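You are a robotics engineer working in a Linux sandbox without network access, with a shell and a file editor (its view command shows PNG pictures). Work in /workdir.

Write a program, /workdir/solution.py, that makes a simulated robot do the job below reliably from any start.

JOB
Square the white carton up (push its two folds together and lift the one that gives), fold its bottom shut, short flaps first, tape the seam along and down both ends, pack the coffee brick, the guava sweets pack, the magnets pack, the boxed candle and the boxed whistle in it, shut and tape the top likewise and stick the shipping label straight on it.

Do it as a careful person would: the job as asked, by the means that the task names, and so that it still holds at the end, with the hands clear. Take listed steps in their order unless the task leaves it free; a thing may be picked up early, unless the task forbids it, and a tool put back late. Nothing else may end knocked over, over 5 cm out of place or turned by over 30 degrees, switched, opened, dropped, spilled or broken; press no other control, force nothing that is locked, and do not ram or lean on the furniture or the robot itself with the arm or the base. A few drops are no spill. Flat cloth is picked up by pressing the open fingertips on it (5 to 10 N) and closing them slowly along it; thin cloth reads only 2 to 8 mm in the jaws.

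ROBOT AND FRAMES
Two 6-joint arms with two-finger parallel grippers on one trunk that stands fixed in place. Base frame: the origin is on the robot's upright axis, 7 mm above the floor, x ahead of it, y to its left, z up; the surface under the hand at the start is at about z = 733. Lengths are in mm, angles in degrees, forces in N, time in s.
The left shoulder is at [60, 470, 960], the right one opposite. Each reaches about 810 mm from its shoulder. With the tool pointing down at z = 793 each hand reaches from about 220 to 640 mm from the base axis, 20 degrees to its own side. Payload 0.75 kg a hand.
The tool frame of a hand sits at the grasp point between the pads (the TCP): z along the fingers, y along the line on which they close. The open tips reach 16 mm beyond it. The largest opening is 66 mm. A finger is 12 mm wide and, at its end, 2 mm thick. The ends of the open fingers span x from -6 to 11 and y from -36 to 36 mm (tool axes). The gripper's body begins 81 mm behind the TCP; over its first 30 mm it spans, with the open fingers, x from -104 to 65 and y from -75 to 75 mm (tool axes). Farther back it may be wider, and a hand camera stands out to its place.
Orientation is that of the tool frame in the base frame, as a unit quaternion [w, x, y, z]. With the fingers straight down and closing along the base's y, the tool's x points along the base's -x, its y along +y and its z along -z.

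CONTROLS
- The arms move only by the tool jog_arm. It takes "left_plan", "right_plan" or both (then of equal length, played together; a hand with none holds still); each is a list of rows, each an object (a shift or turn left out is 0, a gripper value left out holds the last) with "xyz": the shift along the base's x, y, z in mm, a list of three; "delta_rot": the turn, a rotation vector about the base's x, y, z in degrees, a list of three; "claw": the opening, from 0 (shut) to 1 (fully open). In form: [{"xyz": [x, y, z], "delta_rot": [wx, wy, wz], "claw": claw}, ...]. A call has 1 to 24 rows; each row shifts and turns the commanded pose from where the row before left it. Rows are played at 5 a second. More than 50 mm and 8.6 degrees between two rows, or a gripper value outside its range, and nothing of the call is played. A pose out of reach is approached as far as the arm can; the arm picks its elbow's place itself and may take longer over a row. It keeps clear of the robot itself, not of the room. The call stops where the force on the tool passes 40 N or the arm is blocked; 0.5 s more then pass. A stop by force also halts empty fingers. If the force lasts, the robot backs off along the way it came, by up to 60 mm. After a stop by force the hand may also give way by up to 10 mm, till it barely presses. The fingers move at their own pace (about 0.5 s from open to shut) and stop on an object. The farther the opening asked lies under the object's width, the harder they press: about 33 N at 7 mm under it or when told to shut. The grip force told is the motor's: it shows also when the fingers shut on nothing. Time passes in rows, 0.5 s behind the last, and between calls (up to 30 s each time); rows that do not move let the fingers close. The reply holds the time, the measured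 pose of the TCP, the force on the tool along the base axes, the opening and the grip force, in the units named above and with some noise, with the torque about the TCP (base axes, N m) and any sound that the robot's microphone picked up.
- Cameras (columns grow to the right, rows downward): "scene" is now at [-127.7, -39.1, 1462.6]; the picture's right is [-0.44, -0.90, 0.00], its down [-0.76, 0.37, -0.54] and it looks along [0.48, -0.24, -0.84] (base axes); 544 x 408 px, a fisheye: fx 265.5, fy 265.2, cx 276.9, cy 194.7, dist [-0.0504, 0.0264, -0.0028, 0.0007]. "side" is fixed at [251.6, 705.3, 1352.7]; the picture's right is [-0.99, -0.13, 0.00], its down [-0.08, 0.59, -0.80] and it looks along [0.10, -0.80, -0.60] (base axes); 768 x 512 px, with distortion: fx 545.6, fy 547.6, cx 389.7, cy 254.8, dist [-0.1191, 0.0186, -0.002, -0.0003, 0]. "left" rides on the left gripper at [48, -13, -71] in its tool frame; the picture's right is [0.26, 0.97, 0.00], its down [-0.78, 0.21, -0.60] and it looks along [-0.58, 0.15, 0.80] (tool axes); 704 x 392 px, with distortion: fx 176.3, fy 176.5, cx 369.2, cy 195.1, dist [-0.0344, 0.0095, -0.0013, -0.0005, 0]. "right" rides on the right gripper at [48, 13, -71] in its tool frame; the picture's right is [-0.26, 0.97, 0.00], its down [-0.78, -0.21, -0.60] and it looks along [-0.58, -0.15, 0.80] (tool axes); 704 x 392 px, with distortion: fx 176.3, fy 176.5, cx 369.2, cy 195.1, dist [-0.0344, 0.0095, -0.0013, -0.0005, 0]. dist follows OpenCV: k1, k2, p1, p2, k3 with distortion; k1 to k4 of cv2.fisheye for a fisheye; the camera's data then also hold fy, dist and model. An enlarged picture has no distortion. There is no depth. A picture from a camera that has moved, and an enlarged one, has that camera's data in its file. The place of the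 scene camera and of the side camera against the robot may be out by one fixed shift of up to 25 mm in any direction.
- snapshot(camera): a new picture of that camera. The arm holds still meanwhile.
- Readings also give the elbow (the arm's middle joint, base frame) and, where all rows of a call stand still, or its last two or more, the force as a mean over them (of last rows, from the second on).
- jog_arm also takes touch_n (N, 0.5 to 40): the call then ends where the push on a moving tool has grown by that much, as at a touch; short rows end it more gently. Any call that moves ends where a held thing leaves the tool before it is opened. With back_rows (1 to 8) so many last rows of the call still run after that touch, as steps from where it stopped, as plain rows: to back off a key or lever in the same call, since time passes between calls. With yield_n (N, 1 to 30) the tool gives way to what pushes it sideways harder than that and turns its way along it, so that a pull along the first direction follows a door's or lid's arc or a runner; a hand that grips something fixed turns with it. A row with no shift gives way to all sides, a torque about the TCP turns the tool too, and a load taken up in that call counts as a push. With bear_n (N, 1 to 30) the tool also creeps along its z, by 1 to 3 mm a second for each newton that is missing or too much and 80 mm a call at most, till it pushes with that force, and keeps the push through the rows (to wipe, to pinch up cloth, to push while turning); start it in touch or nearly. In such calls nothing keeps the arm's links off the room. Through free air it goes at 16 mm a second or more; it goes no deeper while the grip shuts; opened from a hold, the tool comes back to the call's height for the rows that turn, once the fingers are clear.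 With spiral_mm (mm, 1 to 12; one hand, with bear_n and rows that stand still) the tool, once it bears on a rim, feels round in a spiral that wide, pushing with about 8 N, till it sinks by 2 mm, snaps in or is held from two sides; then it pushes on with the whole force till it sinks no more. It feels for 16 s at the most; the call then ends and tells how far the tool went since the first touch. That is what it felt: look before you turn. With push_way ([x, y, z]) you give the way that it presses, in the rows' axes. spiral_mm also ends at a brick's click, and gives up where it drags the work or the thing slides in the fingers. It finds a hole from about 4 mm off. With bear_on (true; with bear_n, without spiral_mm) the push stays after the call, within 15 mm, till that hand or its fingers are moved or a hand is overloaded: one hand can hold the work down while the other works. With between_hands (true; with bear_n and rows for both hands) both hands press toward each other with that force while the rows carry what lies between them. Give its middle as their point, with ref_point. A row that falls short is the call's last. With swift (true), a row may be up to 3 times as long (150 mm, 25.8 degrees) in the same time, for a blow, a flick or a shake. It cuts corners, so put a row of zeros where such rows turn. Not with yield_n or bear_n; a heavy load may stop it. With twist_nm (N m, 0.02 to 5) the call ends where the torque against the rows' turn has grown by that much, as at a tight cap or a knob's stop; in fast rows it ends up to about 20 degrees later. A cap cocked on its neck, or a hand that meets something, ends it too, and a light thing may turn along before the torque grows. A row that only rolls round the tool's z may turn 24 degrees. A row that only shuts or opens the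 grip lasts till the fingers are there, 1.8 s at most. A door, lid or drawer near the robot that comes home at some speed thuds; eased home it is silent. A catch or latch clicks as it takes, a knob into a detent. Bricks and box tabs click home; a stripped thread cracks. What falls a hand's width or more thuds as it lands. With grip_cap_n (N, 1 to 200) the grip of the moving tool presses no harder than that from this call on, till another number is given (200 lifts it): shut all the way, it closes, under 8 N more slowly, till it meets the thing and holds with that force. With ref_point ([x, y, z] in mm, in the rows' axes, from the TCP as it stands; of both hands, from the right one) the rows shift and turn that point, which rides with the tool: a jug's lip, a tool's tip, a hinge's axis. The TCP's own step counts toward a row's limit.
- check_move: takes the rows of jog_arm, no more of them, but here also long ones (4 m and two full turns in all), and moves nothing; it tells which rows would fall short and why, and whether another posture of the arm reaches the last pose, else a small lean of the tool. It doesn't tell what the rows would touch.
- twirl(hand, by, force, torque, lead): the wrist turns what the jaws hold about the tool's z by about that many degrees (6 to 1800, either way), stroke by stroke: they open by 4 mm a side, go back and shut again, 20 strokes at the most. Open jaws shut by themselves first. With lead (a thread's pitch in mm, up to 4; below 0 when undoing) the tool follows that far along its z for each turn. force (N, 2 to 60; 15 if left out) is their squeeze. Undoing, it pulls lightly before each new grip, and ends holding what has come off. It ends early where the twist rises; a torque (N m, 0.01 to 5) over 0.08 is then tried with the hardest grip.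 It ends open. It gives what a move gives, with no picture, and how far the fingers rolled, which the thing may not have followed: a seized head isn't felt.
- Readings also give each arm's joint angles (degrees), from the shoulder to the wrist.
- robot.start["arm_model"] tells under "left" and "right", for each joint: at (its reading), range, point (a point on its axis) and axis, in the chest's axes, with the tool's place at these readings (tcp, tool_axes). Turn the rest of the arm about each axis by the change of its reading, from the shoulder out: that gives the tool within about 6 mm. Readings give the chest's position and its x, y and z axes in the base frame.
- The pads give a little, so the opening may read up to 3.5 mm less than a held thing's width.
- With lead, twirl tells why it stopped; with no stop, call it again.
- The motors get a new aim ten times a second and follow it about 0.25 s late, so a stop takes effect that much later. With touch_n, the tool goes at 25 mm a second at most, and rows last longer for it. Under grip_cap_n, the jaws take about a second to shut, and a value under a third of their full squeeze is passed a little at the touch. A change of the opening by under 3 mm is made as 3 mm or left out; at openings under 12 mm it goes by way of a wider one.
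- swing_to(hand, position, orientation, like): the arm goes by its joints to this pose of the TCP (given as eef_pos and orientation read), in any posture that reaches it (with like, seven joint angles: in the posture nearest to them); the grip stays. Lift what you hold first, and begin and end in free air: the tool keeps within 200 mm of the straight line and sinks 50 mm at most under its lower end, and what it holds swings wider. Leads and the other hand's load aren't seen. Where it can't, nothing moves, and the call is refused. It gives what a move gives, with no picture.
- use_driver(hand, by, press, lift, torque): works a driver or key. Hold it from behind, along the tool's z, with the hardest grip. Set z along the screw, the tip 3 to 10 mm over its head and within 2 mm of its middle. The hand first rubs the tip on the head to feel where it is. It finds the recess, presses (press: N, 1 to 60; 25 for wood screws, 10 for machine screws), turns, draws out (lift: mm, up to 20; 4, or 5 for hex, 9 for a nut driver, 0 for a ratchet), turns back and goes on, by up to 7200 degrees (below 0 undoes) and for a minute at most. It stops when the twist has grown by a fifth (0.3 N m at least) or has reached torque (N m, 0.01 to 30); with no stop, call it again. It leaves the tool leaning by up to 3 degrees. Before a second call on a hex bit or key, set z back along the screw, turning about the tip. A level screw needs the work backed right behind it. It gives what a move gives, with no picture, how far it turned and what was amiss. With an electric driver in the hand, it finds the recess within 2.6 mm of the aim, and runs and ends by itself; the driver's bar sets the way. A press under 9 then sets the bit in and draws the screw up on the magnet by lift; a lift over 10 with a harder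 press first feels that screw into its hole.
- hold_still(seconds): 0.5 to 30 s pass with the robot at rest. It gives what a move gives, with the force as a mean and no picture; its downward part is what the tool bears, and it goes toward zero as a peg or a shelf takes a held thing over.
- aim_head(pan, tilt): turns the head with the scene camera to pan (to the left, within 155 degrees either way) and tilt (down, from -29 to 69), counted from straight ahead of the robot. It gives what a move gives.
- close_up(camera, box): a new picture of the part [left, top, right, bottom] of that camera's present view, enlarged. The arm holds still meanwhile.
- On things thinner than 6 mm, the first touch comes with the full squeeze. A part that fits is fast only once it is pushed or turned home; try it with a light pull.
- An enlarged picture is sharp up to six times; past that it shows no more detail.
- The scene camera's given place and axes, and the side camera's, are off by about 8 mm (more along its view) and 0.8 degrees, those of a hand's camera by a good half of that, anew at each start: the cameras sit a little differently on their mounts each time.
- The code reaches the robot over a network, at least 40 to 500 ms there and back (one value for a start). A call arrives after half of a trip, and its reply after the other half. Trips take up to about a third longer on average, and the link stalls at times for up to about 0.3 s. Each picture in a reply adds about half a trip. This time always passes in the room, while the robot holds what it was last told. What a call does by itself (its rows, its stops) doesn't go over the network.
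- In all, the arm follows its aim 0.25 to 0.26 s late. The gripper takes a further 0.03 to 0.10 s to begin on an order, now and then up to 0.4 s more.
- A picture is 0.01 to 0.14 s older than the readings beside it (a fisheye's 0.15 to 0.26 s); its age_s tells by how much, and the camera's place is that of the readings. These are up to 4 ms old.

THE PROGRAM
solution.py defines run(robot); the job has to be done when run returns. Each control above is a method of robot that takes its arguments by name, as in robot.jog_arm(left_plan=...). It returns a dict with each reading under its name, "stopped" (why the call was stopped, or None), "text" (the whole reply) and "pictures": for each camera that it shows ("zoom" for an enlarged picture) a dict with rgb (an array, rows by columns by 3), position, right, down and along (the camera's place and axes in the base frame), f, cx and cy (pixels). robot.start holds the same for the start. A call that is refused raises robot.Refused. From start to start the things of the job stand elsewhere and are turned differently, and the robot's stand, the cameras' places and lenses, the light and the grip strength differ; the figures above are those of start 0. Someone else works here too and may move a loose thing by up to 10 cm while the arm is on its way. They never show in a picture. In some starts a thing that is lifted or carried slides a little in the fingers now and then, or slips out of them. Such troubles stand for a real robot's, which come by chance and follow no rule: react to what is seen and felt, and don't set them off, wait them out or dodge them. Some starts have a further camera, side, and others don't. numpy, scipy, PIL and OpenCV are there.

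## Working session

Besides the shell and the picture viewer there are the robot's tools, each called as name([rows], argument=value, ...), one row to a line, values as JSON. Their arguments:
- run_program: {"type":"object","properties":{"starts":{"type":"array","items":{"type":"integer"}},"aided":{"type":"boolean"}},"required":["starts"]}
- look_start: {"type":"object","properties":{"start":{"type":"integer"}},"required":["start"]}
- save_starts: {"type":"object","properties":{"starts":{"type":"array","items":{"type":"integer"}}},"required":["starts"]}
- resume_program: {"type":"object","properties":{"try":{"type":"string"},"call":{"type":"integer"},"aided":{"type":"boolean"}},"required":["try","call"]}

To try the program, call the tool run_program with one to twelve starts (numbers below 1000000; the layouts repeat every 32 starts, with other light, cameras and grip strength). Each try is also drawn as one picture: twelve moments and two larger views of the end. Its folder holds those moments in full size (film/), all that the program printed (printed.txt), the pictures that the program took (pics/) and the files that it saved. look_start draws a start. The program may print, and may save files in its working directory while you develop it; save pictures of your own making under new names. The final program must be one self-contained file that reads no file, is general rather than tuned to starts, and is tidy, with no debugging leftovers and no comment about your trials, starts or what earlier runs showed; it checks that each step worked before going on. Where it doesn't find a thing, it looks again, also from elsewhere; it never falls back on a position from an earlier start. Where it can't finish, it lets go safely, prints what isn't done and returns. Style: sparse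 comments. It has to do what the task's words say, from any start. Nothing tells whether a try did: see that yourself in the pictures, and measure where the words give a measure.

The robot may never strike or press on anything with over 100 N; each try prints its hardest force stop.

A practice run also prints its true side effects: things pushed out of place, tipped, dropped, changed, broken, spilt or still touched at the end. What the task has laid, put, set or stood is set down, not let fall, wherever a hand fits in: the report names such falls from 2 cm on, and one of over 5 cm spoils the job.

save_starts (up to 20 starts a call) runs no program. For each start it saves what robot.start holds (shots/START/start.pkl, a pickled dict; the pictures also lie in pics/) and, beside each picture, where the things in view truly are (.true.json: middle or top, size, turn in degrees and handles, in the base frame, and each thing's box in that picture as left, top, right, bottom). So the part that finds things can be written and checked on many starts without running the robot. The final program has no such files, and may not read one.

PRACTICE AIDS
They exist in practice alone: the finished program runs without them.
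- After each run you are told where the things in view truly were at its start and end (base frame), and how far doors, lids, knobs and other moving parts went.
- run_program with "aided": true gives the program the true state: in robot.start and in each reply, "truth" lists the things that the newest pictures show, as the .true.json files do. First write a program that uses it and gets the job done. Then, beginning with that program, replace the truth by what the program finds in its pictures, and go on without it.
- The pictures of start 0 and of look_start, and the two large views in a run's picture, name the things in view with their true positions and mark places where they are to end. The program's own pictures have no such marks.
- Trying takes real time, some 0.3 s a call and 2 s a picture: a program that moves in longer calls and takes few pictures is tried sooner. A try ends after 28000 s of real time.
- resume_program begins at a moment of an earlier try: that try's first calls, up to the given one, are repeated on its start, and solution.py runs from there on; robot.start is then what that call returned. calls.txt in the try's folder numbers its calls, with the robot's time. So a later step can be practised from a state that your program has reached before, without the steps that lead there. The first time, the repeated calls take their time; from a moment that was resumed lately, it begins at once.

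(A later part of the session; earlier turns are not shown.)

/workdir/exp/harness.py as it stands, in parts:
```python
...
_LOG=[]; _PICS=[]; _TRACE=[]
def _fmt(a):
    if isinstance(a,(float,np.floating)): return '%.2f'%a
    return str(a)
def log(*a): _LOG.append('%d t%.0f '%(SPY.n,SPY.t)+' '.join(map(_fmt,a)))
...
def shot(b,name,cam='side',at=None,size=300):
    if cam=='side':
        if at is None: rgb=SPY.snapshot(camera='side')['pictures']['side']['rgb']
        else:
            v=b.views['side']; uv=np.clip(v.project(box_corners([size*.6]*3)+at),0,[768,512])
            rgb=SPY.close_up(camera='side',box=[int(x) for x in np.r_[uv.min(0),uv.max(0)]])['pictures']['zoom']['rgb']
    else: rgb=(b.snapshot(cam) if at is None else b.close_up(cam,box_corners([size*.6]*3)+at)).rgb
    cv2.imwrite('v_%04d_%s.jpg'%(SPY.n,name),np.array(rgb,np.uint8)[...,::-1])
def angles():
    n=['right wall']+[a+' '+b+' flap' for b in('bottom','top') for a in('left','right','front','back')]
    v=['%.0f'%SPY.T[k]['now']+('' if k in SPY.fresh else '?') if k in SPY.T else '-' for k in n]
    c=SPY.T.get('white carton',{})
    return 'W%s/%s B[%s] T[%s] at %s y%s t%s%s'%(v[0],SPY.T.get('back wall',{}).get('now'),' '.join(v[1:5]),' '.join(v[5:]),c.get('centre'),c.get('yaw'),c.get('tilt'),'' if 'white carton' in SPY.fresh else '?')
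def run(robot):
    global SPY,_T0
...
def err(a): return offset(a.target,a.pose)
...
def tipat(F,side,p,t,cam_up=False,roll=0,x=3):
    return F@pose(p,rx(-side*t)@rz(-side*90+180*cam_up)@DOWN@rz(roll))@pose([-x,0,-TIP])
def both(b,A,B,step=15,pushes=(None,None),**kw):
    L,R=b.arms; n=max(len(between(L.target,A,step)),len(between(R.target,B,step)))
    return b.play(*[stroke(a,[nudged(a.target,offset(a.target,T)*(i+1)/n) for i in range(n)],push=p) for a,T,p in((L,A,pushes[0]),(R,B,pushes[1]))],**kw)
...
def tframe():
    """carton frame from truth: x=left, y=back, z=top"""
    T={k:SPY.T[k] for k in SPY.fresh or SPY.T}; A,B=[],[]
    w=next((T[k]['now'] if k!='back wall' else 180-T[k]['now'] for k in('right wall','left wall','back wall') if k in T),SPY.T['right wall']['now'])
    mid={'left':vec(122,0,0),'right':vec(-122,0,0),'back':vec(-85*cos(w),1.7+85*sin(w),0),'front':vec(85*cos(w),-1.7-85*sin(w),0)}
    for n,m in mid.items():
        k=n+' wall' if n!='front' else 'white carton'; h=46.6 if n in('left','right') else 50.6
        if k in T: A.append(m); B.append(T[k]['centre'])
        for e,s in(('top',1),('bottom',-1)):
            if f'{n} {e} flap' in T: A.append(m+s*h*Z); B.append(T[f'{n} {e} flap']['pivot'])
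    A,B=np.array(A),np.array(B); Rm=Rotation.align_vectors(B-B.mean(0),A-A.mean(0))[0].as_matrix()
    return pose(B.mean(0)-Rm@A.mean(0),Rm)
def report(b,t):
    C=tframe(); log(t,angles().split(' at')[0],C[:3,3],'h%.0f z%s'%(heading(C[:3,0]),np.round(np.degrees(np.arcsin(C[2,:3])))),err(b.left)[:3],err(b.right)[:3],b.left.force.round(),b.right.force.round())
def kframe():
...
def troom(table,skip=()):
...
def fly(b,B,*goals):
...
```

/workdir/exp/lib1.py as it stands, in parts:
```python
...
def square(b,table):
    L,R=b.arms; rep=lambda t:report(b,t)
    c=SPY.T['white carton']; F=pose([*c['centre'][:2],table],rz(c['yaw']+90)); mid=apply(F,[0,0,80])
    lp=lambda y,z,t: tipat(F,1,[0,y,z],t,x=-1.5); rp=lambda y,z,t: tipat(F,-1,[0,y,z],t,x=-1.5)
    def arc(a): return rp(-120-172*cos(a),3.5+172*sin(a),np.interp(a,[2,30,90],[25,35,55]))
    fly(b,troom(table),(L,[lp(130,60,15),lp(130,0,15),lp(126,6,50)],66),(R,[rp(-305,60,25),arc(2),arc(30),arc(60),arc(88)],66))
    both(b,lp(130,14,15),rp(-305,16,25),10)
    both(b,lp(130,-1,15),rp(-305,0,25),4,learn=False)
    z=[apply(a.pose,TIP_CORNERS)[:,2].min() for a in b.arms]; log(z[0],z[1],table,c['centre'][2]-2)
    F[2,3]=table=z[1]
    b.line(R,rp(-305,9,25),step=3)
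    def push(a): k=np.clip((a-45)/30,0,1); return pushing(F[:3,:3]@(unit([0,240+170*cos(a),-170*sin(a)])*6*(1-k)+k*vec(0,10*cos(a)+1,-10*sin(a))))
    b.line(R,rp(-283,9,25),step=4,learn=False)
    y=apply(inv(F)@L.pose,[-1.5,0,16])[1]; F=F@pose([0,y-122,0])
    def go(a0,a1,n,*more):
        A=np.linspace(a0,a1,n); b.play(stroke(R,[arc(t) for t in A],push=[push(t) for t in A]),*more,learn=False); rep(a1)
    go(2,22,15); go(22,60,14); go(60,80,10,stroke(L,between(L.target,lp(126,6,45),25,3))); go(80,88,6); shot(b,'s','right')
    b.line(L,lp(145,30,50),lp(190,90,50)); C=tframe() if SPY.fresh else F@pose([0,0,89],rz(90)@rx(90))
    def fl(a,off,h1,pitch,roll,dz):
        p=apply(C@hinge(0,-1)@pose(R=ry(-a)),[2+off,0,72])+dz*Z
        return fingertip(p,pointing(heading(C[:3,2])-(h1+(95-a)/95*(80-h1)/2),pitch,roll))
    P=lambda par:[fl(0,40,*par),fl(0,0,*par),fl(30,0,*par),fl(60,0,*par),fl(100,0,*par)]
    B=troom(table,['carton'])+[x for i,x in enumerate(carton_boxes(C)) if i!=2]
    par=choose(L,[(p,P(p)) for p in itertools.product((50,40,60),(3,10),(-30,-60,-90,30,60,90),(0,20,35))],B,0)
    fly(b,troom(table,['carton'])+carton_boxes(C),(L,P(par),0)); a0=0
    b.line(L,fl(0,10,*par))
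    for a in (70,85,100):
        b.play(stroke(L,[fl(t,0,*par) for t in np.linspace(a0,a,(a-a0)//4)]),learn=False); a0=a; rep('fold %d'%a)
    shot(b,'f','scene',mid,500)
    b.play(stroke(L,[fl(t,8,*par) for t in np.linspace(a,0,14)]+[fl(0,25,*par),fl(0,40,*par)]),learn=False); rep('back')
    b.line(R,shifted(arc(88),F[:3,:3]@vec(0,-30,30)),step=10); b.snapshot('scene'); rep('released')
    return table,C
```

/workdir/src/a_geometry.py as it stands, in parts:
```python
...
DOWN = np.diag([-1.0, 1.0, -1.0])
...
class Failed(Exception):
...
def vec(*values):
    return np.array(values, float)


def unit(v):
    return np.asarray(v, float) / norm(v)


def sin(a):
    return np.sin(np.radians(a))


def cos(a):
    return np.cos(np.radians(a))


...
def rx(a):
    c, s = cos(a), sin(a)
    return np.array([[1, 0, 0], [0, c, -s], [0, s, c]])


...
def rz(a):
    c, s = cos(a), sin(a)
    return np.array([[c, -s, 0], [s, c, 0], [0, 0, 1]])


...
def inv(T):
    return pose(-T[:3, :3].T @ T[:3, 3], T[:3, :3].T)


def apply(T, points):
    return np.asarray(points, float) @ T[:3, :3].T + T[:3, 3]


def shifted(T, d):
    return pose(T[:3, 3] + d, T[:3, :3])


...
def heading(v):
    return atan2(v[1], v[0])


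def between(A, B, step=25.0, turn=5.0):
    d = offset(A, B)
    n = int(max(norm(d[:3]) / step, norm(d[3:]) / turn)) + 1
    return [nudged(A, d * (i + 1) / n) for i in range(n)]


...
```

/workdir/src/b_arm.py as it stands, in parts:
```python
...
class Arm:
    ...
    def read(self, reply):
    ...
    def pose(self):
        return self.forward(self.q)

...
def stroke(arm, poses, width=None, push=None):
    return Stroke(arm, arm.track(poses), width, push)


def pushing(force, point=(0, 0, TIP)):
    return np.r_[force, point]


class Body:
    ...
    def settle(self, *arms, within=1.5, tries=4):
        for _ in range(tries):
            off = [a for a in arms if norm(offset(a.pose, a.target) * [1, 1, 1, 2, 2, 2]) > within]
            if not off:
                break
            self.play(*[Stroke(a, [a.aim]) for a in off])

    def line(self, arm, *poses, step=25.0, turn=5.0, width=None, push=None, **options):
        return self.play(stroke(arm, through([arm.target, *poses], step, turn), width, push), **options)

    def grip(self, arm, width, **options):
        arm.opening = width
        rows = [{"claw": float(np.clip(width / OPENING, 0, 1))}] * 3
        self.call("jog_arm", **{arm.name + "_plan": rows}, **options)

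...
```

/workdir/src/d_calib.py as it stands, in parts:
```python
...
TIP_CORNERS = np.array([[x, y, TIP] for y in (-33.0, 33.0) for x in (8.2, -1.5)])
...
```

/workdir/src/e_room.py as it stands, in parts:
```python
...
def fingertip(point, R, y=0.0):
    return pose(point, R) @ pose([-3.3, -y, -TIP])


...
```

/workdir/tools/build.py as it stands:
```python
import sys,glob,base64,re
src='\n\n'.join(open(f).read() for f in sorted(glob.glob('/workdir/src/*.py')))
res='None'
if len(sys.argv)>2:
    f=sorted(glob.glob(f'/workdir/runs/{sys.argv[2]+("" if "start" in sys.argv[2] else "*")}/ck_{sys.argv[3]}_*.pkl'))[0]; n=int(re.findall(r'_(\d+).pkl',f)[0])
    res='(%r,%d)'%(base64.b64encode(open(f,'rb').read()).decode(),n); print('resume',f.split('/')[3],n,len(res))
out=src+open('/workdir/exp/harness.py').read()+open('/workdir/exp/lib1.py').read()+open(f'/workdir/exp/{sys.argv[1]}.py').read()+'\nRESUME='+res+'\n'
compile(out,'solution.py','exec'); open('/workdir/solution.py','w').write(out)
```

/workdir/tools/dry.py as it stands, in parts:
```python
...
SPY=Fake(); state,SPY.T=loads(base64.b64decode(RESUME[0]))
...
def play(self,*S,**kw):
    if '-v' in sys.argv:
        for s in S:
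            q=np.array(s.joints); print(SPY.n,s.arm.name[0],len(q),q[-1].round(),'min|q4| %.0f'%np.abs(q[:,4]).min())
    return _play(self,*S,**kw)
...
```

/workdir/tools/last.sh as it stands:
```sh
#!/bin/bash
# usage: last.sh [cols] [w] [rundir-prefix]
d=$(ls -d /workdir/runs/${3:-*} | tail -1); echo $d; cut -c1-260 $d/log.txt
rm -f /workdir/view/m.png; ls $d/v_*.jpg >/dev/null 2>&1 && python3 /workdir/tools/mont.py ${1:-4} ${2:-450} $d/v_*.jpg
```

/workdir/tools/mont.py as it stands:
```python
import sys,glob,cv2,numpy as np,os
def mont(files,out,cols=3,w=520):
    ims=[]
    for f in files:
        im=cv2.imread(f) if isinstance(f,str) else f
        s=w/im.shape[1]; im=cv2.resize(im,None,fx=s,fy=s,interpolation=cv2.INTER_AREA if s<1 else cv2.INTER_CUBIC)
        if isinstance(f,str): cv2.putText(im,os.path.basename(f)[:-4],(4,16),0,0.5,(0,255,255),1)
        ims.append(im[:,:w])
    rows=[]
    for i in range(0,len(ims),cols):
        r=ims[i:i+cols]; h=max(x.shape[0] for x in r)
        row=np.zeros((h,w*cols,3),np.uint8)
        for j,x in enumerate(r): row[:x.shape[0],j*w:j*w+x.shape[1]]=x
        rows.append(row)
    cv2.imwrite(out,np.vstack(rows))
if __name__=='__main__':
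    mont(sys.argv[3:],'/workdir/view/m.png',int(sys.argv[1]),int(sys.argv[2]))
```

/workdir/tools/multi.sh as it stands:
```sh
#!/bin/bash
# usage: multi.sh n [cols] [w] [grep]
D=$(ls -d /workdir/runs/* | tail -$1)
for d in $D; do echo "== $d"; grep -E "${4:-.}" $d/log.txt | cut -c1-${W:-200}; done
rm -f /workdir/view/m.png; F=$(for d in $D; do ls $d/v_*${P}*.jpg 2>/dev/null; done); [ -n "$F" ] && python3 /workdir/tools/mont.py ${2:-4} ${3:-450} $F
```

run_program(starts=[4,22,16], aided=true)

```text
start 4: the program ran to its end; ended at 71 s after 35 calls; force stops 0; side effects: none; picture: runs/040_start4/film.png
truly, at the start (base frame, mm): white carton middle [412.0, 122.0, 751.0], turned -87.0 degrees; coffee brick middle [292.0, 342.0, 767.0], turned -87.0 degrees; white carton inside top [368.0, 120.0, 837.0], turned -87.0 degrees; guava sweets pack middle [397.0, 394.0, 764.0], turned 153.0 degrees; magnets pack middle [502.0, 347.0, 761.0], turned 97.0 degrees; boxed candle middle [602.0, 362.0, 768.0], turned 78.0 degrees; boxed whistle middle [617.0, 106.0, 766.0], turned 170.0 degrees; shipping label middle [637.0, -93.0, 824.0], turned -87.0 degrees; white carton left wall middle [411.0, 157.0, 757.0], turned to 2.0 degrees (shut 90.0, open 0.0); white carton left top flap middle [501.0, 161.0, 757.0], turned to 0.0 degrees (shut 90.0, open 0.0); white carton left bottom flap middle [321.0, 153.0, 757.0], turned to 0.0 degrees (shut 90.0, open 0.0); white carton front top flap middle [506.0, 126.0, 751.0], turned to 0.0 degrees (shut 90.0, open 0.0); white carton front bottom flap middle [319.0, 118.0, 751.0], turned to 0.0 degrees (shut 90.0, open 0.0); red tape gun middle [471.0, -307.0, 778.0], turned 13.0 degrees; leaflet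 middle [807.0, 215.0, 881.0], turned -87.0 degrees
truly, at the end (base frame, mm): coffee brick middle [292.0, 342.0, 767.0], turned -87.0 degrees; white carton inside top [368.0, 120.0, 837.0], turned -87.0 degrees; guava sweets pack middle [397.0, 394.0, 764.0], turned 153.0 degrees; magnets pack middle [502.0, 347.0, 761.0], turned 97.0 degrees; boxed candle middle [602.0, 362.0, 768.0], turned 78.0 degrees; boxed whistle middle [617.0, 106.0, 766.0], turned 170.0 degrees; shipping label middle [637.0, -93.0, 824.0], turned -87.0 degrees; red tape gun middle [471.0, -307.0, 778.0], turned 13.0 degrees
truly, parts that move: white carton left wall turns from 90 (shut) to 0 (open) degrees: 2 at the start, 2 to 2 on the way, 2 at the end; white carton left top flap turns from 90 (shut) to 0 (open) degrees: 0 at the start, 0 to 0 on the way, 0 at the end; white carton left bottom flap turns from 90 (shut) to 0 (open) degrees: 0 at the start, 0 to 0 on the way, 0 at the end; white carton front top flap turns from 90 (shut) to 0 (open) degrees: 0 at the start, 0 to 0 on the way, 0 at the end; white carton front bottom flap turns from 90 (shut) to 0 (open) degrees: 0 at the start, 0 to 0 on the way, 0 at the end; white carton right wall turns from 90 (shut) to 0 (open) degrees: 2 at the start, 2 to 2 on the way, 2 at the end; white carton right bottom flap turns from 90 (shut) to 0 (open) degrees: -0 at the start, -0 to -0 on the way, -0 at the end; white carton back wall turns from 90 (shut) to 0 (open) degrees: 178 at the start, 178 to 178 on the way, 178 at the end
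solution.py:854: RuntimeWarning: Mean of empty slice.
  A,B=np.array(A),np.array(B); Rm=Rotation.align_vectors(B-B.mean(0),A-A.mean(0))[0].as_matrix()
  ret = ret.dtype.type(ret / rcount)
ValueError: Expected input `a` to have shape (3,) or (N, 3), got (0,)

start 22: the program ran to its end; ended at 163 s after 68 calls; force stops 0; side effects: none; picture: runs/040_start22/film.png
truly, at the start (base frame, mm): white carton middle [428.0, -30.0, 738.0], turned -93.0 degrees; coffee brick middle [273.0, 204.0, 754.0], turned -102.0 degrees; white carton inside top [383.0, -27.0, 824.0], turned -93.0 degrees; guava sweets pack middle [392.0, 288.0, 751.0], turned 140.0 degrees; magnets pack middle [436.0, 171.0, 748.0], turned 114.0 degrees; boxed candle middle [539.0, 291.0, 755.0], turned -97.0 degrees; boxed whistle middle [613.0, 75.0, 753.0], turned -148.0 degrees; shipping label middle [666.0, -241.0, 811.0], turned -82.0 degrees; white carton back wall middle [420.0, -199.0, 747.0], turned to 178.0 degrees (shut 90.0, open 0.0); white carton back bottom flap middle [326.0, -195.0, 747.0], turned to 0.0 degrees (shut 90.0, open 0.0); white carton back top flap middle [514.0, -204.0, 747.0], turned to 0.0 degrees (shut 90.0, open 0.0); white carton front bottom flap middle [334.0, -25.0, 738.0], turned to 0.0 degrees (shut 90.0, open 0.0); white carton left wall middle [430.0, 6.0, 744.0], turned to 2.0 degrees (shut 90.0, open 0.0); white carton left bottom flap middle [340.0, 10.0, 744.0], turned to 0.0 degrees (shut 90.0, open 0.0); white carton front top flap middle [522.0, -34.0, 738.0], turned to 0.0 degrees (shut 90.0, open 0.0); white carton left top flap middle [519.0, 1.0, 744.0], turned to 0.0 degrees (shut 90.0, open 0.0)
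truly, at the end (base frame, mm): white carton middle [470.0, 73.0, 738.0], turned -77.0 degrees; coffee brick middle [273.0, 204.0, 754.0], turned -102.0 degrees; white carton inside top [427.0, 63.0, 824.0], turned -77.0 degrees; guava sweets pack middle [388.0, 304.0, 751.0], turned 146.0 degrees; magnets pack middle [443.0, 226.0, 748.0], turned 103.0 degrees; boxed candle middle [539.0, 291.0, 755.0], turned -97.0 degrees; boxed whistle middle [644.0, 81.0, 753.0], turned -167.0 degrees; shipping label middle [666.0, -241.0, 811.0], turned -82.0 degrees; white carton left wall middle [462.0, 108.0, 752.0], turned to 7.1 degrees (shut 90.0, open 0.0); white carton back wall middle [509.0, -91.0, 762.0], turned to 172.9 degrees (shut 90.0, open 0.0); white carton left bottom flap middle [375.0, 87.0, 752.0], turned to 0.3 degrees (shut 90.0, open 0.0); white carton right bottom flap middle [430.0, -147.0, 749.0], turned to 0.9 degrees (shut 90.0, open 0.0); white carton back bottom flap middle [418.0, -113.0, 763.0], turned to -0.6 degrees (shut 90.0, open 0.0); white carton front bottom flap middle [379.0, 52.0, 738.0], turned to 0.0 degrees (shut 90.0, open 0.0); white carton left top flap middle [550.0, 129.0, 752.0], turned to 0.1 degrees (shut 90.0, open 0.0); white carton back top flap middle [600.0, -69.0, 763.0], turned to -0.7 degrees (shut 90.0, open 0.0)
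truly, parts that move: white carton back wall turns from 90 (shut) to 0 (open) degrees: 178 at the start, 102.7 to 178 on the way, 172.9 at the end; white carton back bottom flap turns from 90 (shut) to 0 (open) degrees: 0 at the start, -1.1 to 0.1 on the way, -0.6 at the end; white carton back top flap turns from 90 (shut) to 0 (open) degrees: 0 at the start, -0.7 to 0.1 on the way, -0.7 at the end; white carton front bottom flap turns from 90 (shut) to 0 (open) degrees: 0 at the start, -0.9 to 1.7 on the way, 0 at the end; white carton left wall turns from 90 (shut) to 0 (open) degrees: 2 at the start, 2 to 77.3 on the way, 7.1 at the end; white carton left bottom flap turns from 90 (shut) to 0 (open) degrees: 0 at the start, -1.4 to 2.7 on the way, 0.3 at the end; white carton front top flap turns from 90 (shut) to 0 (open) degrees: 0 at the start, 0 to 0.9 on the way, 0.1 at the end; white carton left top flap turns from 90 (shut) to 0 (open) degrees: 0 at the start, 0 to 0.2 on the way, 0.1 at the end
solution.py:854: UserWarning: Optimal rotation is not uniquely or poorly defined for the given sets of vectors.
  A,B=np.array(A),np.array(B); Rm=Rotation.align_vectors(B-B.mean(0),A-A.mean(0))[0].as_matrix()
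<run_path>.Failed: lost

start 16: the program ran to its end; ended at 128 s after 50 calls; force stops 0; side effects: none; picture: runs/040_start16/film.png
truly, at the start (base frame, mm): white carton middle [341.0, -99.0, 740.0], turned -87.0 degrees; coffee brick middle [310.0, 150.0, 756.0], turned -72.0 degrees; white carton inside top [296.0, -101.0, 827.0], turned -87.0 degrees; guava sweets pack middle [436.0, 184.0, 753.0], turned 82.0 degrees; magnets pack middle [523.0, 99.0, 750.0], turned 13.0 degrees; boxed candle middle [580.0, 212.0, 757.0], turned 126.0 degrees; boxed whistle middle [611.0, -53.0, 755.0], turned -38.0 degrees; shipping label middle [570.0, -402.0, 813.0], turned -97.0 degrees; white carton back top flap middle [442.0, -264.0, 750.0], turned to 0.0 degrees (shut 90.0, open 0.0); white carton back wall middle [349.0, -269.0, 750.0], turned to 178.0 degrees (shut 90.0, open 0.0); white carton back bottom flap middle [255.0, -273.0, 750.0], turned to 0.0 degrees (shut 90.0, open 0.0); white carton front top flap middle [435.0, -95.0, 740.0], turned to 0.0 degrees (shut 90.0, open 0.0); white carton left wall middle [339.0, -64.0, 747.0], turned to 2.0 degrees (shut 90.0, open 0.0); white carton left top flap middle [429.0, -60.0, 747.0], turned to 0.0 degrees (shut 90.0, open 0.0); white carton left bottom flap middle [249.0, -68.0, 747.0], turned to 0.0 degrees (shut 90.0, open 0.0); white carton front bottom flap middle [247.0, -103.0, 740.0], turned to 0.0 degrees (shut 90.0, open 0.0)
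truly, at the end (base frame, mm): white carton middle [340.0, -91.0, 740.0], turned -87.0 degrees; coffee brick middle [308.0, 164.0, 756.0], turned -73.0 degrees; white carton inside top [295.0, -94.0, 827.0], turned -87.0 degrees; guava sweets pack middle [436.0, 184.0, 753.0], turned 82.0 degrees; magnets pack middle [523.0, 99.0, 750.0], turned 13.0 degrees; boxed candle middle [580.0, 212.0, 757.0], turned 126.0 degrees; boxed whistle middle [611.0, -53.0, 755.0], turned -38.0 degrees; shipping label middle [570.0, -402.0, 813.0], turned -97.0 degrees; white carton left bottom flap middle [248.0, -61.0, 747.0], turned to 0.0 degrees (shut 90.0, open 0.0); white carton left wall middle [338.0, -56.0, 747.0], turned to 2.0 degrees (shut 90.0, open 0.0); white carton front bottom flap middle [246.0, -97.0, 740.0], turned to 0.0 degrees (shut 90.0, open 0.0); white carton back wall middle [349.0, -261.0, 750.0], turned to 178.0 degrees (shut 90.0, open 0.0); white carton left top flap middle [427.0, -51.0, 747.0], turned to 0.0 degrees (shut 90.0, open 0.0); white carton back bottom flap middle [256.0, -266.0, 750.0], turned to 0.0 degrees (shut 90.0, open 0.0); white carton front top flap middle [433.0, -86.0, 740.0], turned to 0.0 degrees (shut 90.0, open 0.0); white carton back top flap middle [443.0, -256.0, 750.0], turned to 0.0 degrees (shut 90.0, open 0.0)
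truly, parts that move: white carton back top flap turns from 90 (shut) to 0 (open) degrees: 0 at the start, 0 to 0 on the way, 0 at the end; white carton back wall turns from 90 (shut) to 0 (open) degrees: 178 at the start, 178 to 178 on the way, 178 at the end; white carton back bottom flap turns from 90 (shut) to 0 (open) degrees: 0 at the start, 0 to 0 on the way, 0 at the end; white carton front top flap turns from 90 (shut) to 0 (open) degrees: 0 at the start, 0 to 0 on the way, 0 at the end; white carton left wall turns from 90 (shut) to 0 (open) degrees: 2 at the start, 2 to 2 on the way, 2 at the end; white carton left top flap turns from 90 (shut) to 0 (open) degrees: 0 at the start, 0 to 0 on the way, 0 at the end; white carton left bottom flap turns from 90 (shut) to 0 (open) degrees: 0 at the start, 0 to 0 on the way, 0 at the end; white carton front bottom flap turns from 90 (shut) to 0 (open) degrees: 0 at the start, 0 to 0 on the way, 0 at the end
<run_path>.Failed: POSTURE OFF left [ 69.2  42.3 119.2  13.3 -66.4  43.3] [ 79.1  47.7 123.5  18.1 -71.6  27.2]
```

```bash
cd /workdir && W=150 tools/multi.sh 3 3 480
```

```text
== /workdir/runs/040_start16
33 t82 calib 738.96 [209, 111, 240, 229, 329, 276, 220, 118, 293, 101, 414, 322] [0.5 0.4 0.4 0.4 0.3 0.4 0.4 1.1 0.5 0.6 0.4 0.4 1.1 1.1] [ 33.5  -5.
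35 t86 CHECKPOINT cal real 86
39 t96 737.14 738.25 738.96 738.00
42 t104 22 W2?/178.0 B[0 -0? 0 0] T[0 -0? -0 0] [ 344.5 -175.6  745.5] h93 z[ 0. 90.  0.] [ 2.4 -1.   2.1] [-4.9  5.9 -0.8] [0. 2. 4.] [ 1.  1. -4.]
43 t108 60 W2?/178.0 B[0 -0? 0 0] T[0 -0? -0 0] [ 344.5 -175.6  745.5] h93 z[ 0. 90.  0.] [ 2.4 -1.1  2.1] [-4.9  3.3 -3.7] [0. 1. 4.] [-1. -0. -5.]
44 t112 80 W2?/178.0 B[0 -0? 0 0] T[0 -0? 0 0] [ 344.5 -176.7  745.5] h93 z[ 0. 90.  0.] [ 4.8 -3.5  9.7] [-4.1 -0.2 -2.3] [-3.  5. 21.] [-5. -2.  0.]
45 t114 88 W2?/178.0 B[0 -0? 0 0] T[0 -0? 0 0] [ 344.5 -176.7  745.5] h93 z[ 0. 90.  0.] [ 4.9 -3.5  9.8] [-3.7 -2.  -6.3] [-3.  4. 21.] [-4. -2.  2.]
47 t117 choose left (50, 10, -30, 35) -54.75
47 t117 TIGHT left -54.41 box [ 500. 1400.  100.] sphere 41 [ 79.1  47.7 123.5  18.1 -71.6  27.2]
50 t128 TEXT ["left hand out of reach, approached as far as the arm can: row 17 (row 17: the arm would meet the robot's body; short by 14.0 mm and 3.0
50 t128 
 line 949, in main|table,C=square(b,table)|
 line 938, in square|fly(b,troom(table,['carton'])+carton_boxes(C),(L,P(par),0)); a0=0|
 line 880, in fly|if np.abs(a.q-q).max()>6: raise Failed(f'POSTURE OFF {a.name} {a.q} {q}')|<run_path>.Failed: POSTURE OFF left [ 69.2  42.3 119.2  13
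50 t128 END real 132
== /workdir/runs/040_start22
32 t74 calib 738.49 [240, 147, 224, 156, 253, 231, 166, 60, 98, 53, 275, 182] [0.9 0.5 0.5 0.3 0.4 0.3 0.5 0.3 0.3 0.7 0.4 0.3 2.  1. ] [-16.5 -27.5 -
34 t77 CHECKPOINT cal real 82
38 t87 735.66 737.42 738.49 736.00
41 t95 22 W2?/178.0 B[0 -0 0 0?] T[0 -0? 0 0] [ 424.4 -105.7  773.2] h86 z[-8. 82.  0.] [3.2 2.9 0.6] [1.7 1.4 1.6] [-4.  8.  5.] [ 4. -5. -3.]
42 t99 60 W2?/122.1 B[0 -0 -0 0] T[0 -0? 0 0?] [426.9 -69.8 812.1] h86 z[ 0. 90.  0.] [3.9 3.7 0.6] [-4.8  0.6 -3.4] [-4.  6.  6.] [-2. -3. -3.]
43 t102 80 W2?/102.8 B[0 -0 0 0] T[0 -0? 0 0?] [431.  -42.  824.7] h87 z[ 2. 88. -0.] [3.5 2.3 0.3] [-4.7 -3.1 -2.2] [1. 0. 2.] [-5. -6.  6.]
44 t104 88 W2?/102.7 B[0 -0 0 0] T[0 -0? 0 0?] [430.2 -30.2 842.8] h86 z[-6. 84. -0.] [3.4 2.5 0.2] [ -3.1  -2.4 -11.5] [1. 1. 3.] [-0. -1.  2.]
46 t107 choose left (40, 10, -30, 0) 4.48
46 t107 TIGHT left 2.58 box [100.  55.  36.] sphere 13 [ 32.9  42.6 146.5 -30.8 -87.8  25.3]
52 t127 fold 70 W36/144.2 B[3 2 -1 -1] T[0 -0? 0? 0?] [491.9 -16.5 849.1] h107 z[-19.  71.   0.] [-1.3 -0.5  0.3] [ -3.1  -1.6 -12. ] [-4.  5.  4.] [ 
53 t128 fold 85 W32/147.7 B[2 3 -1 -1] T[0 -0? 0? 0?] [503.  -20.8 853.1] h108 z[-22.  68.   0.] [-1.2 -0.   1. ] [ -3.   -1.6 -12. ] [-4.  6.  4.] [ 
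54 t130 fold 100 W28/151.9 B[2 2 -1 -1] T[0 -0? 0? 0?] [507.6 -23.6 856.7] h108 z[-24.  66.   0.] [-0.6 -0.8  1.9] [ -3.1  -1.6 -12. ] [-3.  4.  5.] [
56 t135 back W32/147.6 B[2 2 -1 -1] T[0? -0 0? 0?] [505.9 -21.7 854.9] h108 z[-22.  68.  -0.] [-0.9 -0.1 -1. ] [ -3.2  -1.4 -12. ] [ 2. -3.  2.] [ 0. 
58 t137 released W27/153.2 B[-1 1 1 -1] T[0 -0? 0? 0?] [493.2 -25.1 778.7] h103 z[ 1. 89.  1.] [-0.9 -0.1 -1. ] [-1.3 -1.   0.8] [ 2. -2.  2.] [ 6.  2
59 t138 CHECKPOINT one real 169
59 t138 TIGHT right -3.93 box [307. 125.  58.] sphere 42 [ 12.4  52.3 100.9 -63.  -77.  -66.3]
66 t159 touch W2/178.0 B[-1 1 1 -1?] T[0 -0? 0 0?] [494.5 -10.5 744.4] h103 z[ 0. 88.  2.] [ 8.   4.7 10.6] [ 7.  -6.6  4.1] [-8. 14. 24.] [ -7. -10. 
67 t161 squeeze W2/178.0 B[-1 1 2 -1] T[0 -0? 0? 0?] [494.5 -10.5 744.6] h103 z[ 0. 88.  2.] [ 6.  -2.2 12.1] [-2.3  8.6  4.5] [-3. 13. 20.] [ 0. -7. 
68 t163 0 W7/1 [  -3.   16. -108.    1.    0.    1.] [104. 130. -10.] [-123.  134.  -11.] [-3. -5.  2.] [ 0. -5.  6.]
68 t163 
 line 952, in main|carry(b,table,cstate(tframe() if SPY.fresh else C),s1,chunk=6,y0=30)|
 line 901, in carry|if SPY.fresh and norm(d)>50: raise Failed('lost')|<run_path>.Failed: lost
68 t163 END real 194
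== /workdir/runs/040_start4
32 t68 calib 748.41 [224, 264, 170, 110, 245, 261, 128, 166, 125, 161, 260, 291] [0.4 0.5 0.3 0.5 0.4 0.5 0.5 0.4 0.3 0.7 0.4 0.4 1.2 2.2] [-11.3   4.
34 t71 CHECKPOINT cal real 75
35 t71 
 line 949, in main|table,C=square(b,table)|
 line 919, in square|fly(b,troom(table),(L,[lp(130,60,15),lp(130,0,15),lp(126,6,50)],66),(R,[rp(-305,60,25),arc(2),arc(30),arc(60),|
 line 867, in troom|B+=carton_boxes(tframe(),g('top',('left','back','right','front')),g('bottom',('left','front','right','back')))|
 line 854, in tframe|A,B=np.array(A),np.array(B); Rm=Rotation.align_vectors(B-B.mean(0),A-A.mean(0))[0].as_matrix()|File "scipy/spatial/transform/_rot
35 t71 END real 75
```

View /workdir/view/m.png

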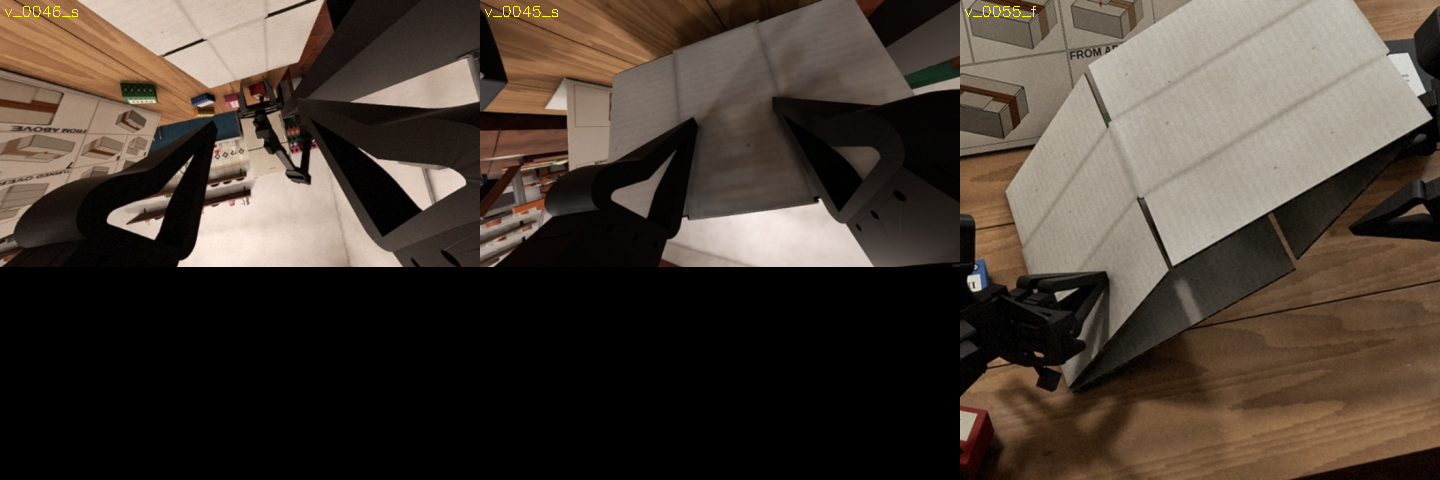

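```bash
cd /workdir && python3 - <<'E'
s=open('exp/lib1.py').read()
a=s.index("    lp=lambda y,z,t: tipat"); z=s.index("    def fl(a,off,h1")
s=s[:a]+'''    lp=lambda y,z,t: tipat(F,1,[0,y,z],t,x=-1.5)
    def rp(y,z,t): return F@fingertip([0,y,z],rx(t)@DOWN,-21)
    def arc(a):
        r=np.interp(a,[2,35,55],[168,166,146]); t=np.interp(a,[2,35],[30,45])
        return rp(-122-r*cos(a)-2*sin(a),r*sin(a)-2*cos(a)+2*sin(a),t)
    fly(b,troom(table),(L,[lp(132,60,15),lp(130,0,15),lp(126,6,35)],66),(R,[rp(-308,60,30),arc(2),arc(30),arc(60),arc(95)],42))
    both(b,lp(132,14,15),rp(-308,14,30),10)
    both(b,lp(132,-4,15),rp(-308,-4,30),4,learn=False)
    z=[apply(L.pose,TIP_CORNERS)[:,2].min(),apply(R.pose,[3.3,-23,16])[2]]; log(z[0],z[1],table,c['centre'][2]-2,L.force,R.force)
    F[2,3]=table=z[1]
    b.line(R,rp(-308,4,30),step=3); b.settle(R,within=1.2)
    b.line(R,rp(-275,4,30),step=4,learn=False); rep('pushed')
    y=apply(inv(F)@L.pose,[-1.5,0,16])[1]; F=F@pose([0,y-124,0]); log(y,apply(inv(F)@R.pose,[3.3,-21,16]))
    def push(a):
        f=unit([0,240+170*cos(a),-170*sin(a)])*np.interp(a,[25,45],[6,0])+vec(0,cos(a),-sin(a))*np.interp(a,[70,88],[0,10])
        return pushing(F[:3,:3]@f)
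    def go(a0,a1,n,*more):
        A=np.linspace(a0,a1,n); b.play(stroke(R,[arc(t) for t in A],push=[push(t) for t in A]),*more,learn=False); rep(a1)
    go(2,22,12); go(22,35,6); go(35,55,8,stroke(L,between(L.target,lp(125,2,35),25,3))); go(55,78,8); shot(b,'s','scene',mid,500)
    b.line(L,lp(140,30,35),lp(185,110,35)); go(78,97,10); go(97,93.5,4); shot(b,'s','scene',mid,500)
    C=tframe() if SPY.fresh else F@pose([0,0,89],rz(90)@rx(90))
'''+s[z:]
s=s.replace("b.line(R,shifted(arc(88),F[:3,:3]@vec(0,-30,30)),step=10);","b.grip(R,66); b.line(R,shifted(arc(92),F[:3,:3]@vec(0,-40,40)),step=10);")
open('exp/lib1.py','w').write(s)
s=open('exp/harness.py').read()
s=s.replace("T={k:SPY.T[k] for k in SPY.fresh or SPY.T}; A,B=[],[]","T={k:SPY.T[k] for k in (SPY.fresh if sum('wall' in k or 'flap' in k for k in SPY.fresh)>3 else SPY.T)}; A,B=[],[]")
s=s.replace("    c=SPY.T.get('white carton',{})\n","    c=SPY.T.get('white carton',{})\n    v[0]=next(('%.0f'%(SPY.T[k]['now'] if k!='back wall' else 180-SPY.T[k]['now']) for k in('right wall','left wall','back wall') if k in SPY.fresh),v[0])\n")
s=s.replace("'W%s/%s B[","'W%s B[").replace("(v[0],SPY.T.get('back wall',{}).get('now'),","(v[0],")
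s=s.replace("C[:3,3],'h%.0f z%s'%(heading(C[:3,0]),np.round(np.degrees(np.arcsin(C[2,:3])))),err(b.left)[:3],err(b.right)[:3],b.left.force.round(),b.right.force.round())","ii(C[:3,3]),'h%.0f z%s'%(heading(C[:3,0]),ii(np.degrees(np.arcsin(C[2,:3])))),'e',ii(err(b.left)[:3]),ii(err(b.right)[:3]),'F',ii(b.left.force),ii(b.right.force))")
s=s.replace("def _fmt(a):","def ii(v): return '('+' '.join('%d'%round(x) for x in v)+')'\ndef _fmt(a):")
s=s.replace("v=['%.0f'%SPY.T[k]['now']","v=['%d'%round(SPY.T[k]['now'])")
open('exp/harness.py','w').write(s)
E
python3 tools/build.py e18 040_start22 cal && python3 tools/dry.py
```

```text
resume 040_start22 34 27267
dry ok
 40
 calls
 12 t0 choose left (40, 10, -30, 0) 8.40
 22 t0 TIGHT right -9.04 box [  4. 248. 101.] sphere 11 [ 25.2  35.5 136.3 -32.  -83.1 -85.7]
```

resume_program(try="040_start22", call=34, aided=true)

```text
start 22: the program ran to its end; ended at 176 s after 40 calls; force stops 0; side effects: none; picture: runs/041_start22/film.png
truly, at the start (base frame, mm): white carton middle [428.0, -30.0, 738.0], turned -93.0 degrees; coffee brick middle [273.0, 204.0, 754.0], turned -102.0 degrees; white carton inside top [383.0, -27.0, 824.0], turned -93.0 degrees; guava sweets pack middle [392.0, 288.0, 751.0], turned 140.0 degrees; magnets pack middle [436.0, 171.0, 748.0], turned 114.0 degrees; boxed candle middle [539.0, 291.0, 755.0], turned -97.0 degrees; boxed whistle middle [613.0, 75.0, 753.0], turned -148.0 degrees; shipping label middle [666.0, -241.0, 811.0], turned -82.0 degrees; white carton back wall middle [420.0, -199.0, 747.0], turned to 178.0 degrees (shut 90.0, open 0.0); white carton back bottom flap middle [326.0, -195.0, 747.0], turned to 0.0 degrees (shut 90.0, open 0.0);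 white carton back top flap middle [514.0, -204.0, 747.0], turned to 0.0 degrees (shut 90.0, open 0.0); white carton front bottom flap middle [334.0, -25.0, 738.0], turned to 0.0 degrees (shut 90.0, open 0.0); white carton left wall middle [430.0, 6.0, 744.0], turned to 2.0 degrees (shut 90.0, open 0.0); white carton left bottom flap middle [340.0, 10.0, 744.0], turned to 0.0 degrees (shut 90.0, open 0.0); white carton front top flap middle [522.0, -34.0, 738.0], turned to 0.0 degrees (shut 90.0, open 0.0); white carton left top flap middle [519.0, 1.0, 744.0], turned to 0.0 degrees (shut 90.0, open 0.0)
truly, at the end (base frame, mm): white carton middle [445.0, 36.0, 738.0], turned -89.0 degrees; coffee brick middle [264.0, 199.0, 754.0], turned -98.0 degrees; white carton inside top [400.0, 35.0, 824.0], turned -89.0 degrees; guava sweets pack middle [392.0, 288.0, 751.0], turned 140.0 degrees; magnets pack middle [441.0, 200.0, 748.0], turned 109.0 degrees; boxed candle middle [539.0, 291.0, 755.0], turned -97.0 degrees; boxed whistle middle [618.0, 76.0, 753.0], turned -150.0 degrees; shipping label middle [666.0, -241.0, 811.0], turned -82.0 degrees; white carton left wall middle [444.0, 71.0, 744.0], turned to 2.0 degrees (shut 90.0, open 0.0); white carton back wall middle [449.0, -133.0, 747.0], turned to 178.0 degrees (shut 90.0, open 0.0); white carton back bottom flap middle [356.0, -136.0, 747.0], turned to 0.2 degrees (shut 90.0, open 0.0); white carton right wall middle [450.0, -169.0, 741.0], turned to 2.0 degrees (shut 90.0, open 0.0); white carton right bottom flap middle [360.0, -171.0, 741.0], turned to 0.1 degrees (shut 90.0, open 0.0); white carton left bottom flap middle [354.0, 69.0, 744.0], turned to 0.4 degrees (shut 90.0, open 0.0); white carton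 front bottom flap middle [351.0, 34.0, 738.0], turned to -0.0 degrees (shut 90.0, open 0.0); white carton left top flap middle [534.0, 74.0, 744.0], turned to 0.3 degrees (shut 90.0, open 0.0)
truly, parts that move: white carton back wall turns from 90 (shut) to 0 (open) degrees: 178 at the start, 178 to 178 on the way, 178 at the end; white carton back bottom flap turns from 90 (shut) to 0 (open) degrees: 0 at the start, 0 to 0.2 on the way, 0.2 at the end; white carton back top flap turns from 90 (shut) to 0 (open) degrees: 0 at the start, 0 to 0.2 on the way, 0.2 at the end; white carton front bottom flap turns from 90 (shut) to 0 (open) degrees: 0 at the start, 0 to 0 on the way, -0 at the end; white carton left wall turns from 90 (shut) to 0 (open) degrees: 2 at the start, 2 to 2 on the way, 2 at the end; white carton left bottom flap turns from 90 (shut) to 0 (open) degrees: 0 at the start, 0 to 0.4 on the way, 0.4 at the end; white carton front top flap turns from 90 (shut) to 0 (open) degrees: 0 at the start, 0 to 0 on the way, -0 at the end; white carton left top flap turns from 90 (shut) to 0 (open) degrees: 0 at the start, 0 to 0.3 on the way, 0.3 at the end
<run_path>.Failed: lost
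```

```bash
cd /workdir && tools/last.sh 4 450
```

```text
/workdir/runs/041_start22
38 t87 735.49 737.09 738.49 736.00 [-7.7  7.9  8.7] [-9.  -4.8 12.5]
41 t93 pushed W2 B[0 0? 0 0] T[0 0? 0 0] (424 -113 743) h87 z(0 90 0) e (0 -2 4) (-2 -3 -2) F (-8 8 10) (-5 -3 2)
41 t93 130.33 [  -1.4 -284.5    2.2]
42 t96 22 W2 B[0 0? 0 0] T[0 0? 0 0] (427 -109 775) h86 z(-9 81 0) e (1 -2 4) (0 5 1) F (-6 6 8) (6 1 -4)
43 t98 35 W2 B[0 0? 0 0] T[0 0? 0 0] (426 -105 794) h86 z(-14 76 0) e (1 -2 4) (0 1 0) F (-6 7 8) (2 0 -4)
44 t101 55 W2 B[0 0? 0 0] T[0 0? 0 0] (427 -95 818) h86 z(-21 69 0) e (4 -1 3) (0 -2 0) F (0 0 3) (0 -2 -4)
45 t104 78 W2 B[0 0? 0 0] T[0 0? 0 0] (432 -82 841) h87 z(-29 61 0) e (5 1 3) (4 -9 1) F (-1 4 6) (-4 -11 3)
48 t109 97 W2 B[0 0 0 0] T[0 0? 0? 0] (432 -27 833) h86 z(-26 64 1) e (1 -1 -2) (-4 -7 -18) F (5 -2 -3) (-5 -4 1)
49 t111 93.50 W2 B[0 0 0 0] T[0 0? 0? 0] (433 -28 831) h86 z(-25 65 0) e (1 -1 -2) (-2 -4 -21) F (5 -2 -3) (4 2 -1)
50 t111 choose left (60, 10, -60, 35) -14.50
50 t111 TIGHT left -5.27 box [100.  55.  36.] sphere 36 [ 33.   43.8 136.4 -41.1 -80.1  59.9]
56 t133 fold 70 W2 B[0 0 0 0] T[0? 0 0? 0] (433 -27 830) h86 z(-25 65 0) e (-1 -1 0) (-2 -4 -21) F (-3 3 3) (4 3 -2)
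57 t135 fold 85 W2 B[0 0 0 0] T[0? 0 0? 0?] (433 -27 830) h86 z(-25 65 0) e (0 -1 1) (-2 -4 -21) F (-3 3 4) (4 2 0)
58 t136 fold 100 W2 B[0 0 0 0] T[0? 0 0? 0?] (433 -27 830) h86 z(-25 65 0) e (0 -1 1) (-2 -4 -21) F (-3 3 2) (4 2 -2)
60 t141 back W2 B[0 0 0 0] T[0? 0 0? 0] (433 -27 830) h86 z(-25 65 0) e (-1 0 0) (-2 -4 -21) F (2 -2 3) (4 2 -2)
63 t146 released W2 B[0 0 0 0] T[0? 0 0? 0?] (434 -28 833) h86 z(-26 64 0) e (-1 0 0) (0 0 -2) F (2 -2 3) (6 3 -2)
64 t148 CHECKPOINT one real 87
72 t172 touch W2 B[0 0 0 0] T[0 0? 0? 0?] (447 -49 743) h91 z(1 89 0) e (0 1 0) (0 0 -2) F (-3 3 2) (-3 -3 3)
73 t173 squeeze W2 B[0 0 0 0] T[0 0? 0? 0?] (447 -49 743) h91 z(1 89 0) e (-8 -9 1) (-6 8 -1) F (-2 2 2) (-2 -2 4)
74 t176 0 W2 B [  13.  -20. -165.    1.   -0.    5.] [139. 194. -13.] [-93. 199. -31.] [-3. -5.  4.] [ 2. -5.  5.]
74 t176 
 line 960, in main|carry(b,table,cstate(tframe() if SPY.fresh else C),s1,chunk=6,y0=30)|
 line 903, in carry|if SPY.fresh and norm(d)>50: raise Failed('lost')|<run_path>.Failed: lost
74 t176 END real 114
```

View /workdir/view/m.png

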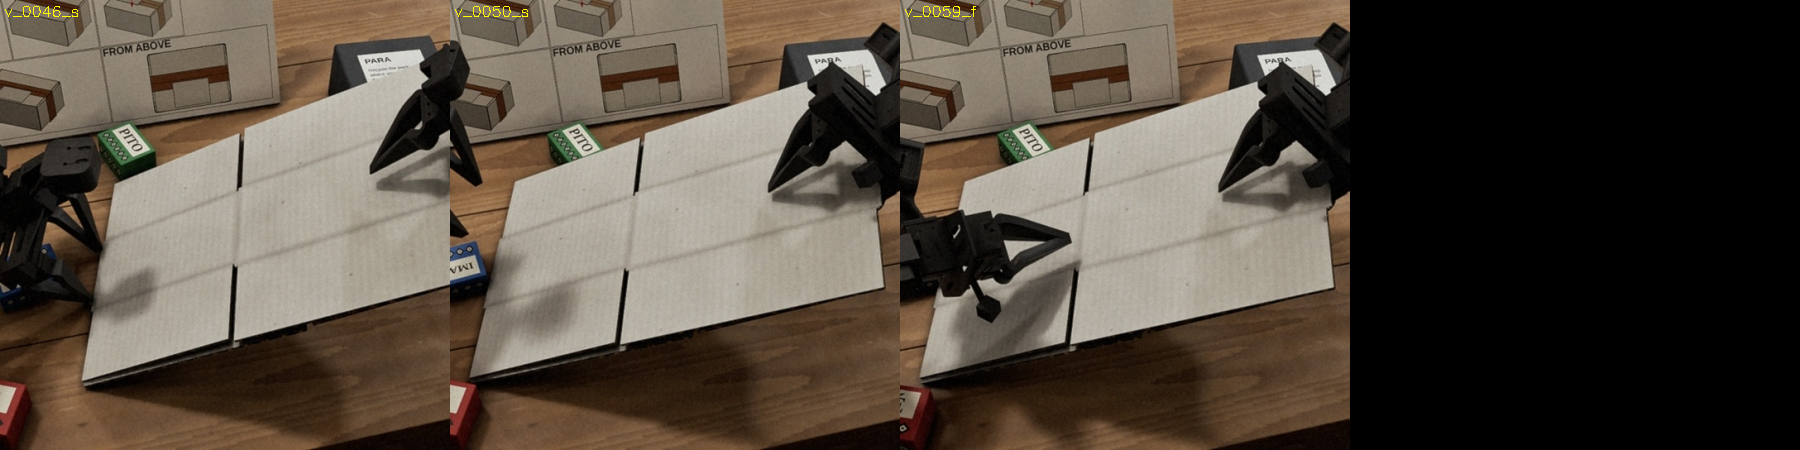

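```bash
cd /workdir && python3 - <<'E'
s=open('exp/lib1.py').read()
a=s.index("    def rp(y,z,t): return F@"); z=s.index("    C=tframe() if SPY.fresh else F@")
s=s[:a]+'''    def rp(y,z): return F@fingertip([0,y,z],rx(20)@DOWN,-33)
    def arc(a): return rp(-124-174*cos(a)+np.interp(a,[2,70,90],[8,7,0]),max(4,174*sin(a)-18))
    fly(b,troom(table),(L,[lp(132,60,15),lp(130,0,15),lp(126,6,35)],66),(R,[rp(-308,60),arc(2),arc(30),arc(60),arc(95)],66))
    both(b,lp(132,14,15),rp(-308,14),10)
    both(b,lp(132,-4,15),rp(-308,-4),4,learn=False)
    z=[apply(L.pose,TIP_CORNERS)[:,2].min(),apply(R.pose,[3.3,-35,16])[2]]; log(z[0],z[1],table,c['centre'][2]-2,L.force,R.force)
    F[2,3]=table=z[1]
    b.line(R,rp(-308,4),step=3); b.settle(R,within=1.2)
    b.line(R,rp(-280,4),step=4,learn=False); rep('pushed')
    y=apply(inv(F)@L.pose,[-1.5,0,16])[1]; F=F@pose([0,y-124,0]); log(y,apply(inv(F)@R.pose,[3.3,-33,16]))
    def force(a): return F[:3,:3]@vec(0,cos(a),-sin(a))*np.interp(a,[12,30,70,88],[14,5,5,10])
    def go(a0,a1,n,pin=True):
        A=np.linspace(a0,a1,n); S=[stroke(R,[arc(t) for t in A],push=[pushing(force(t)) for t in A])]
        if pin: S.append(stroke(L,[lp(124,z[0]-z[1],np.interp(t,[30,70],[15,35])) for t in A],push=[pushing(force(t)*[-.7,-.7,0]-5*Z) for t in A]))
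        b.play(*S); rep(a1)
    go(2,2,2); go(2,14,8); go(14,25,6); go(25,45,8); go(45,76,10); shot(b,'s','scene',mid,500)
    if SPY.fresh and float(angles()[1:3])<60: raise Failed('flat')
    b.line(L,lp(140,30,35),lp(185,110,35)); go(76,97,10,0); go(97,93.5,4,0); shot(b,'s','scene',mid,500)
'''+s[z:]
s=s.replace("b.grip(R,66); b.line(R,shifted(arc(92),F[:3,:3]@vec(0,-40,40)),step=10);","b.line(R,shifted(arc(92),F[:3,:3]@vec(0,-10,15)),shifted(arc(92),F[:3,:3]@vec(0,-40,60)),step=10);")
open('exp/lib1.py','w').write(s)
E
python3 tools/build.py e18 040_start22 cal && python3 tools/dry.py
```

```text
resume 040_start22 34 27267
dry ok
 40
 calls
 13 t0 choose left (40, 10, -30, 0) 8.59
 22 t0 TIGHT right -9.36 box [  4. 248. 101.] sphere 11 [ 25.2  35.5 136.3 -32.  -83.  -85.7]
```

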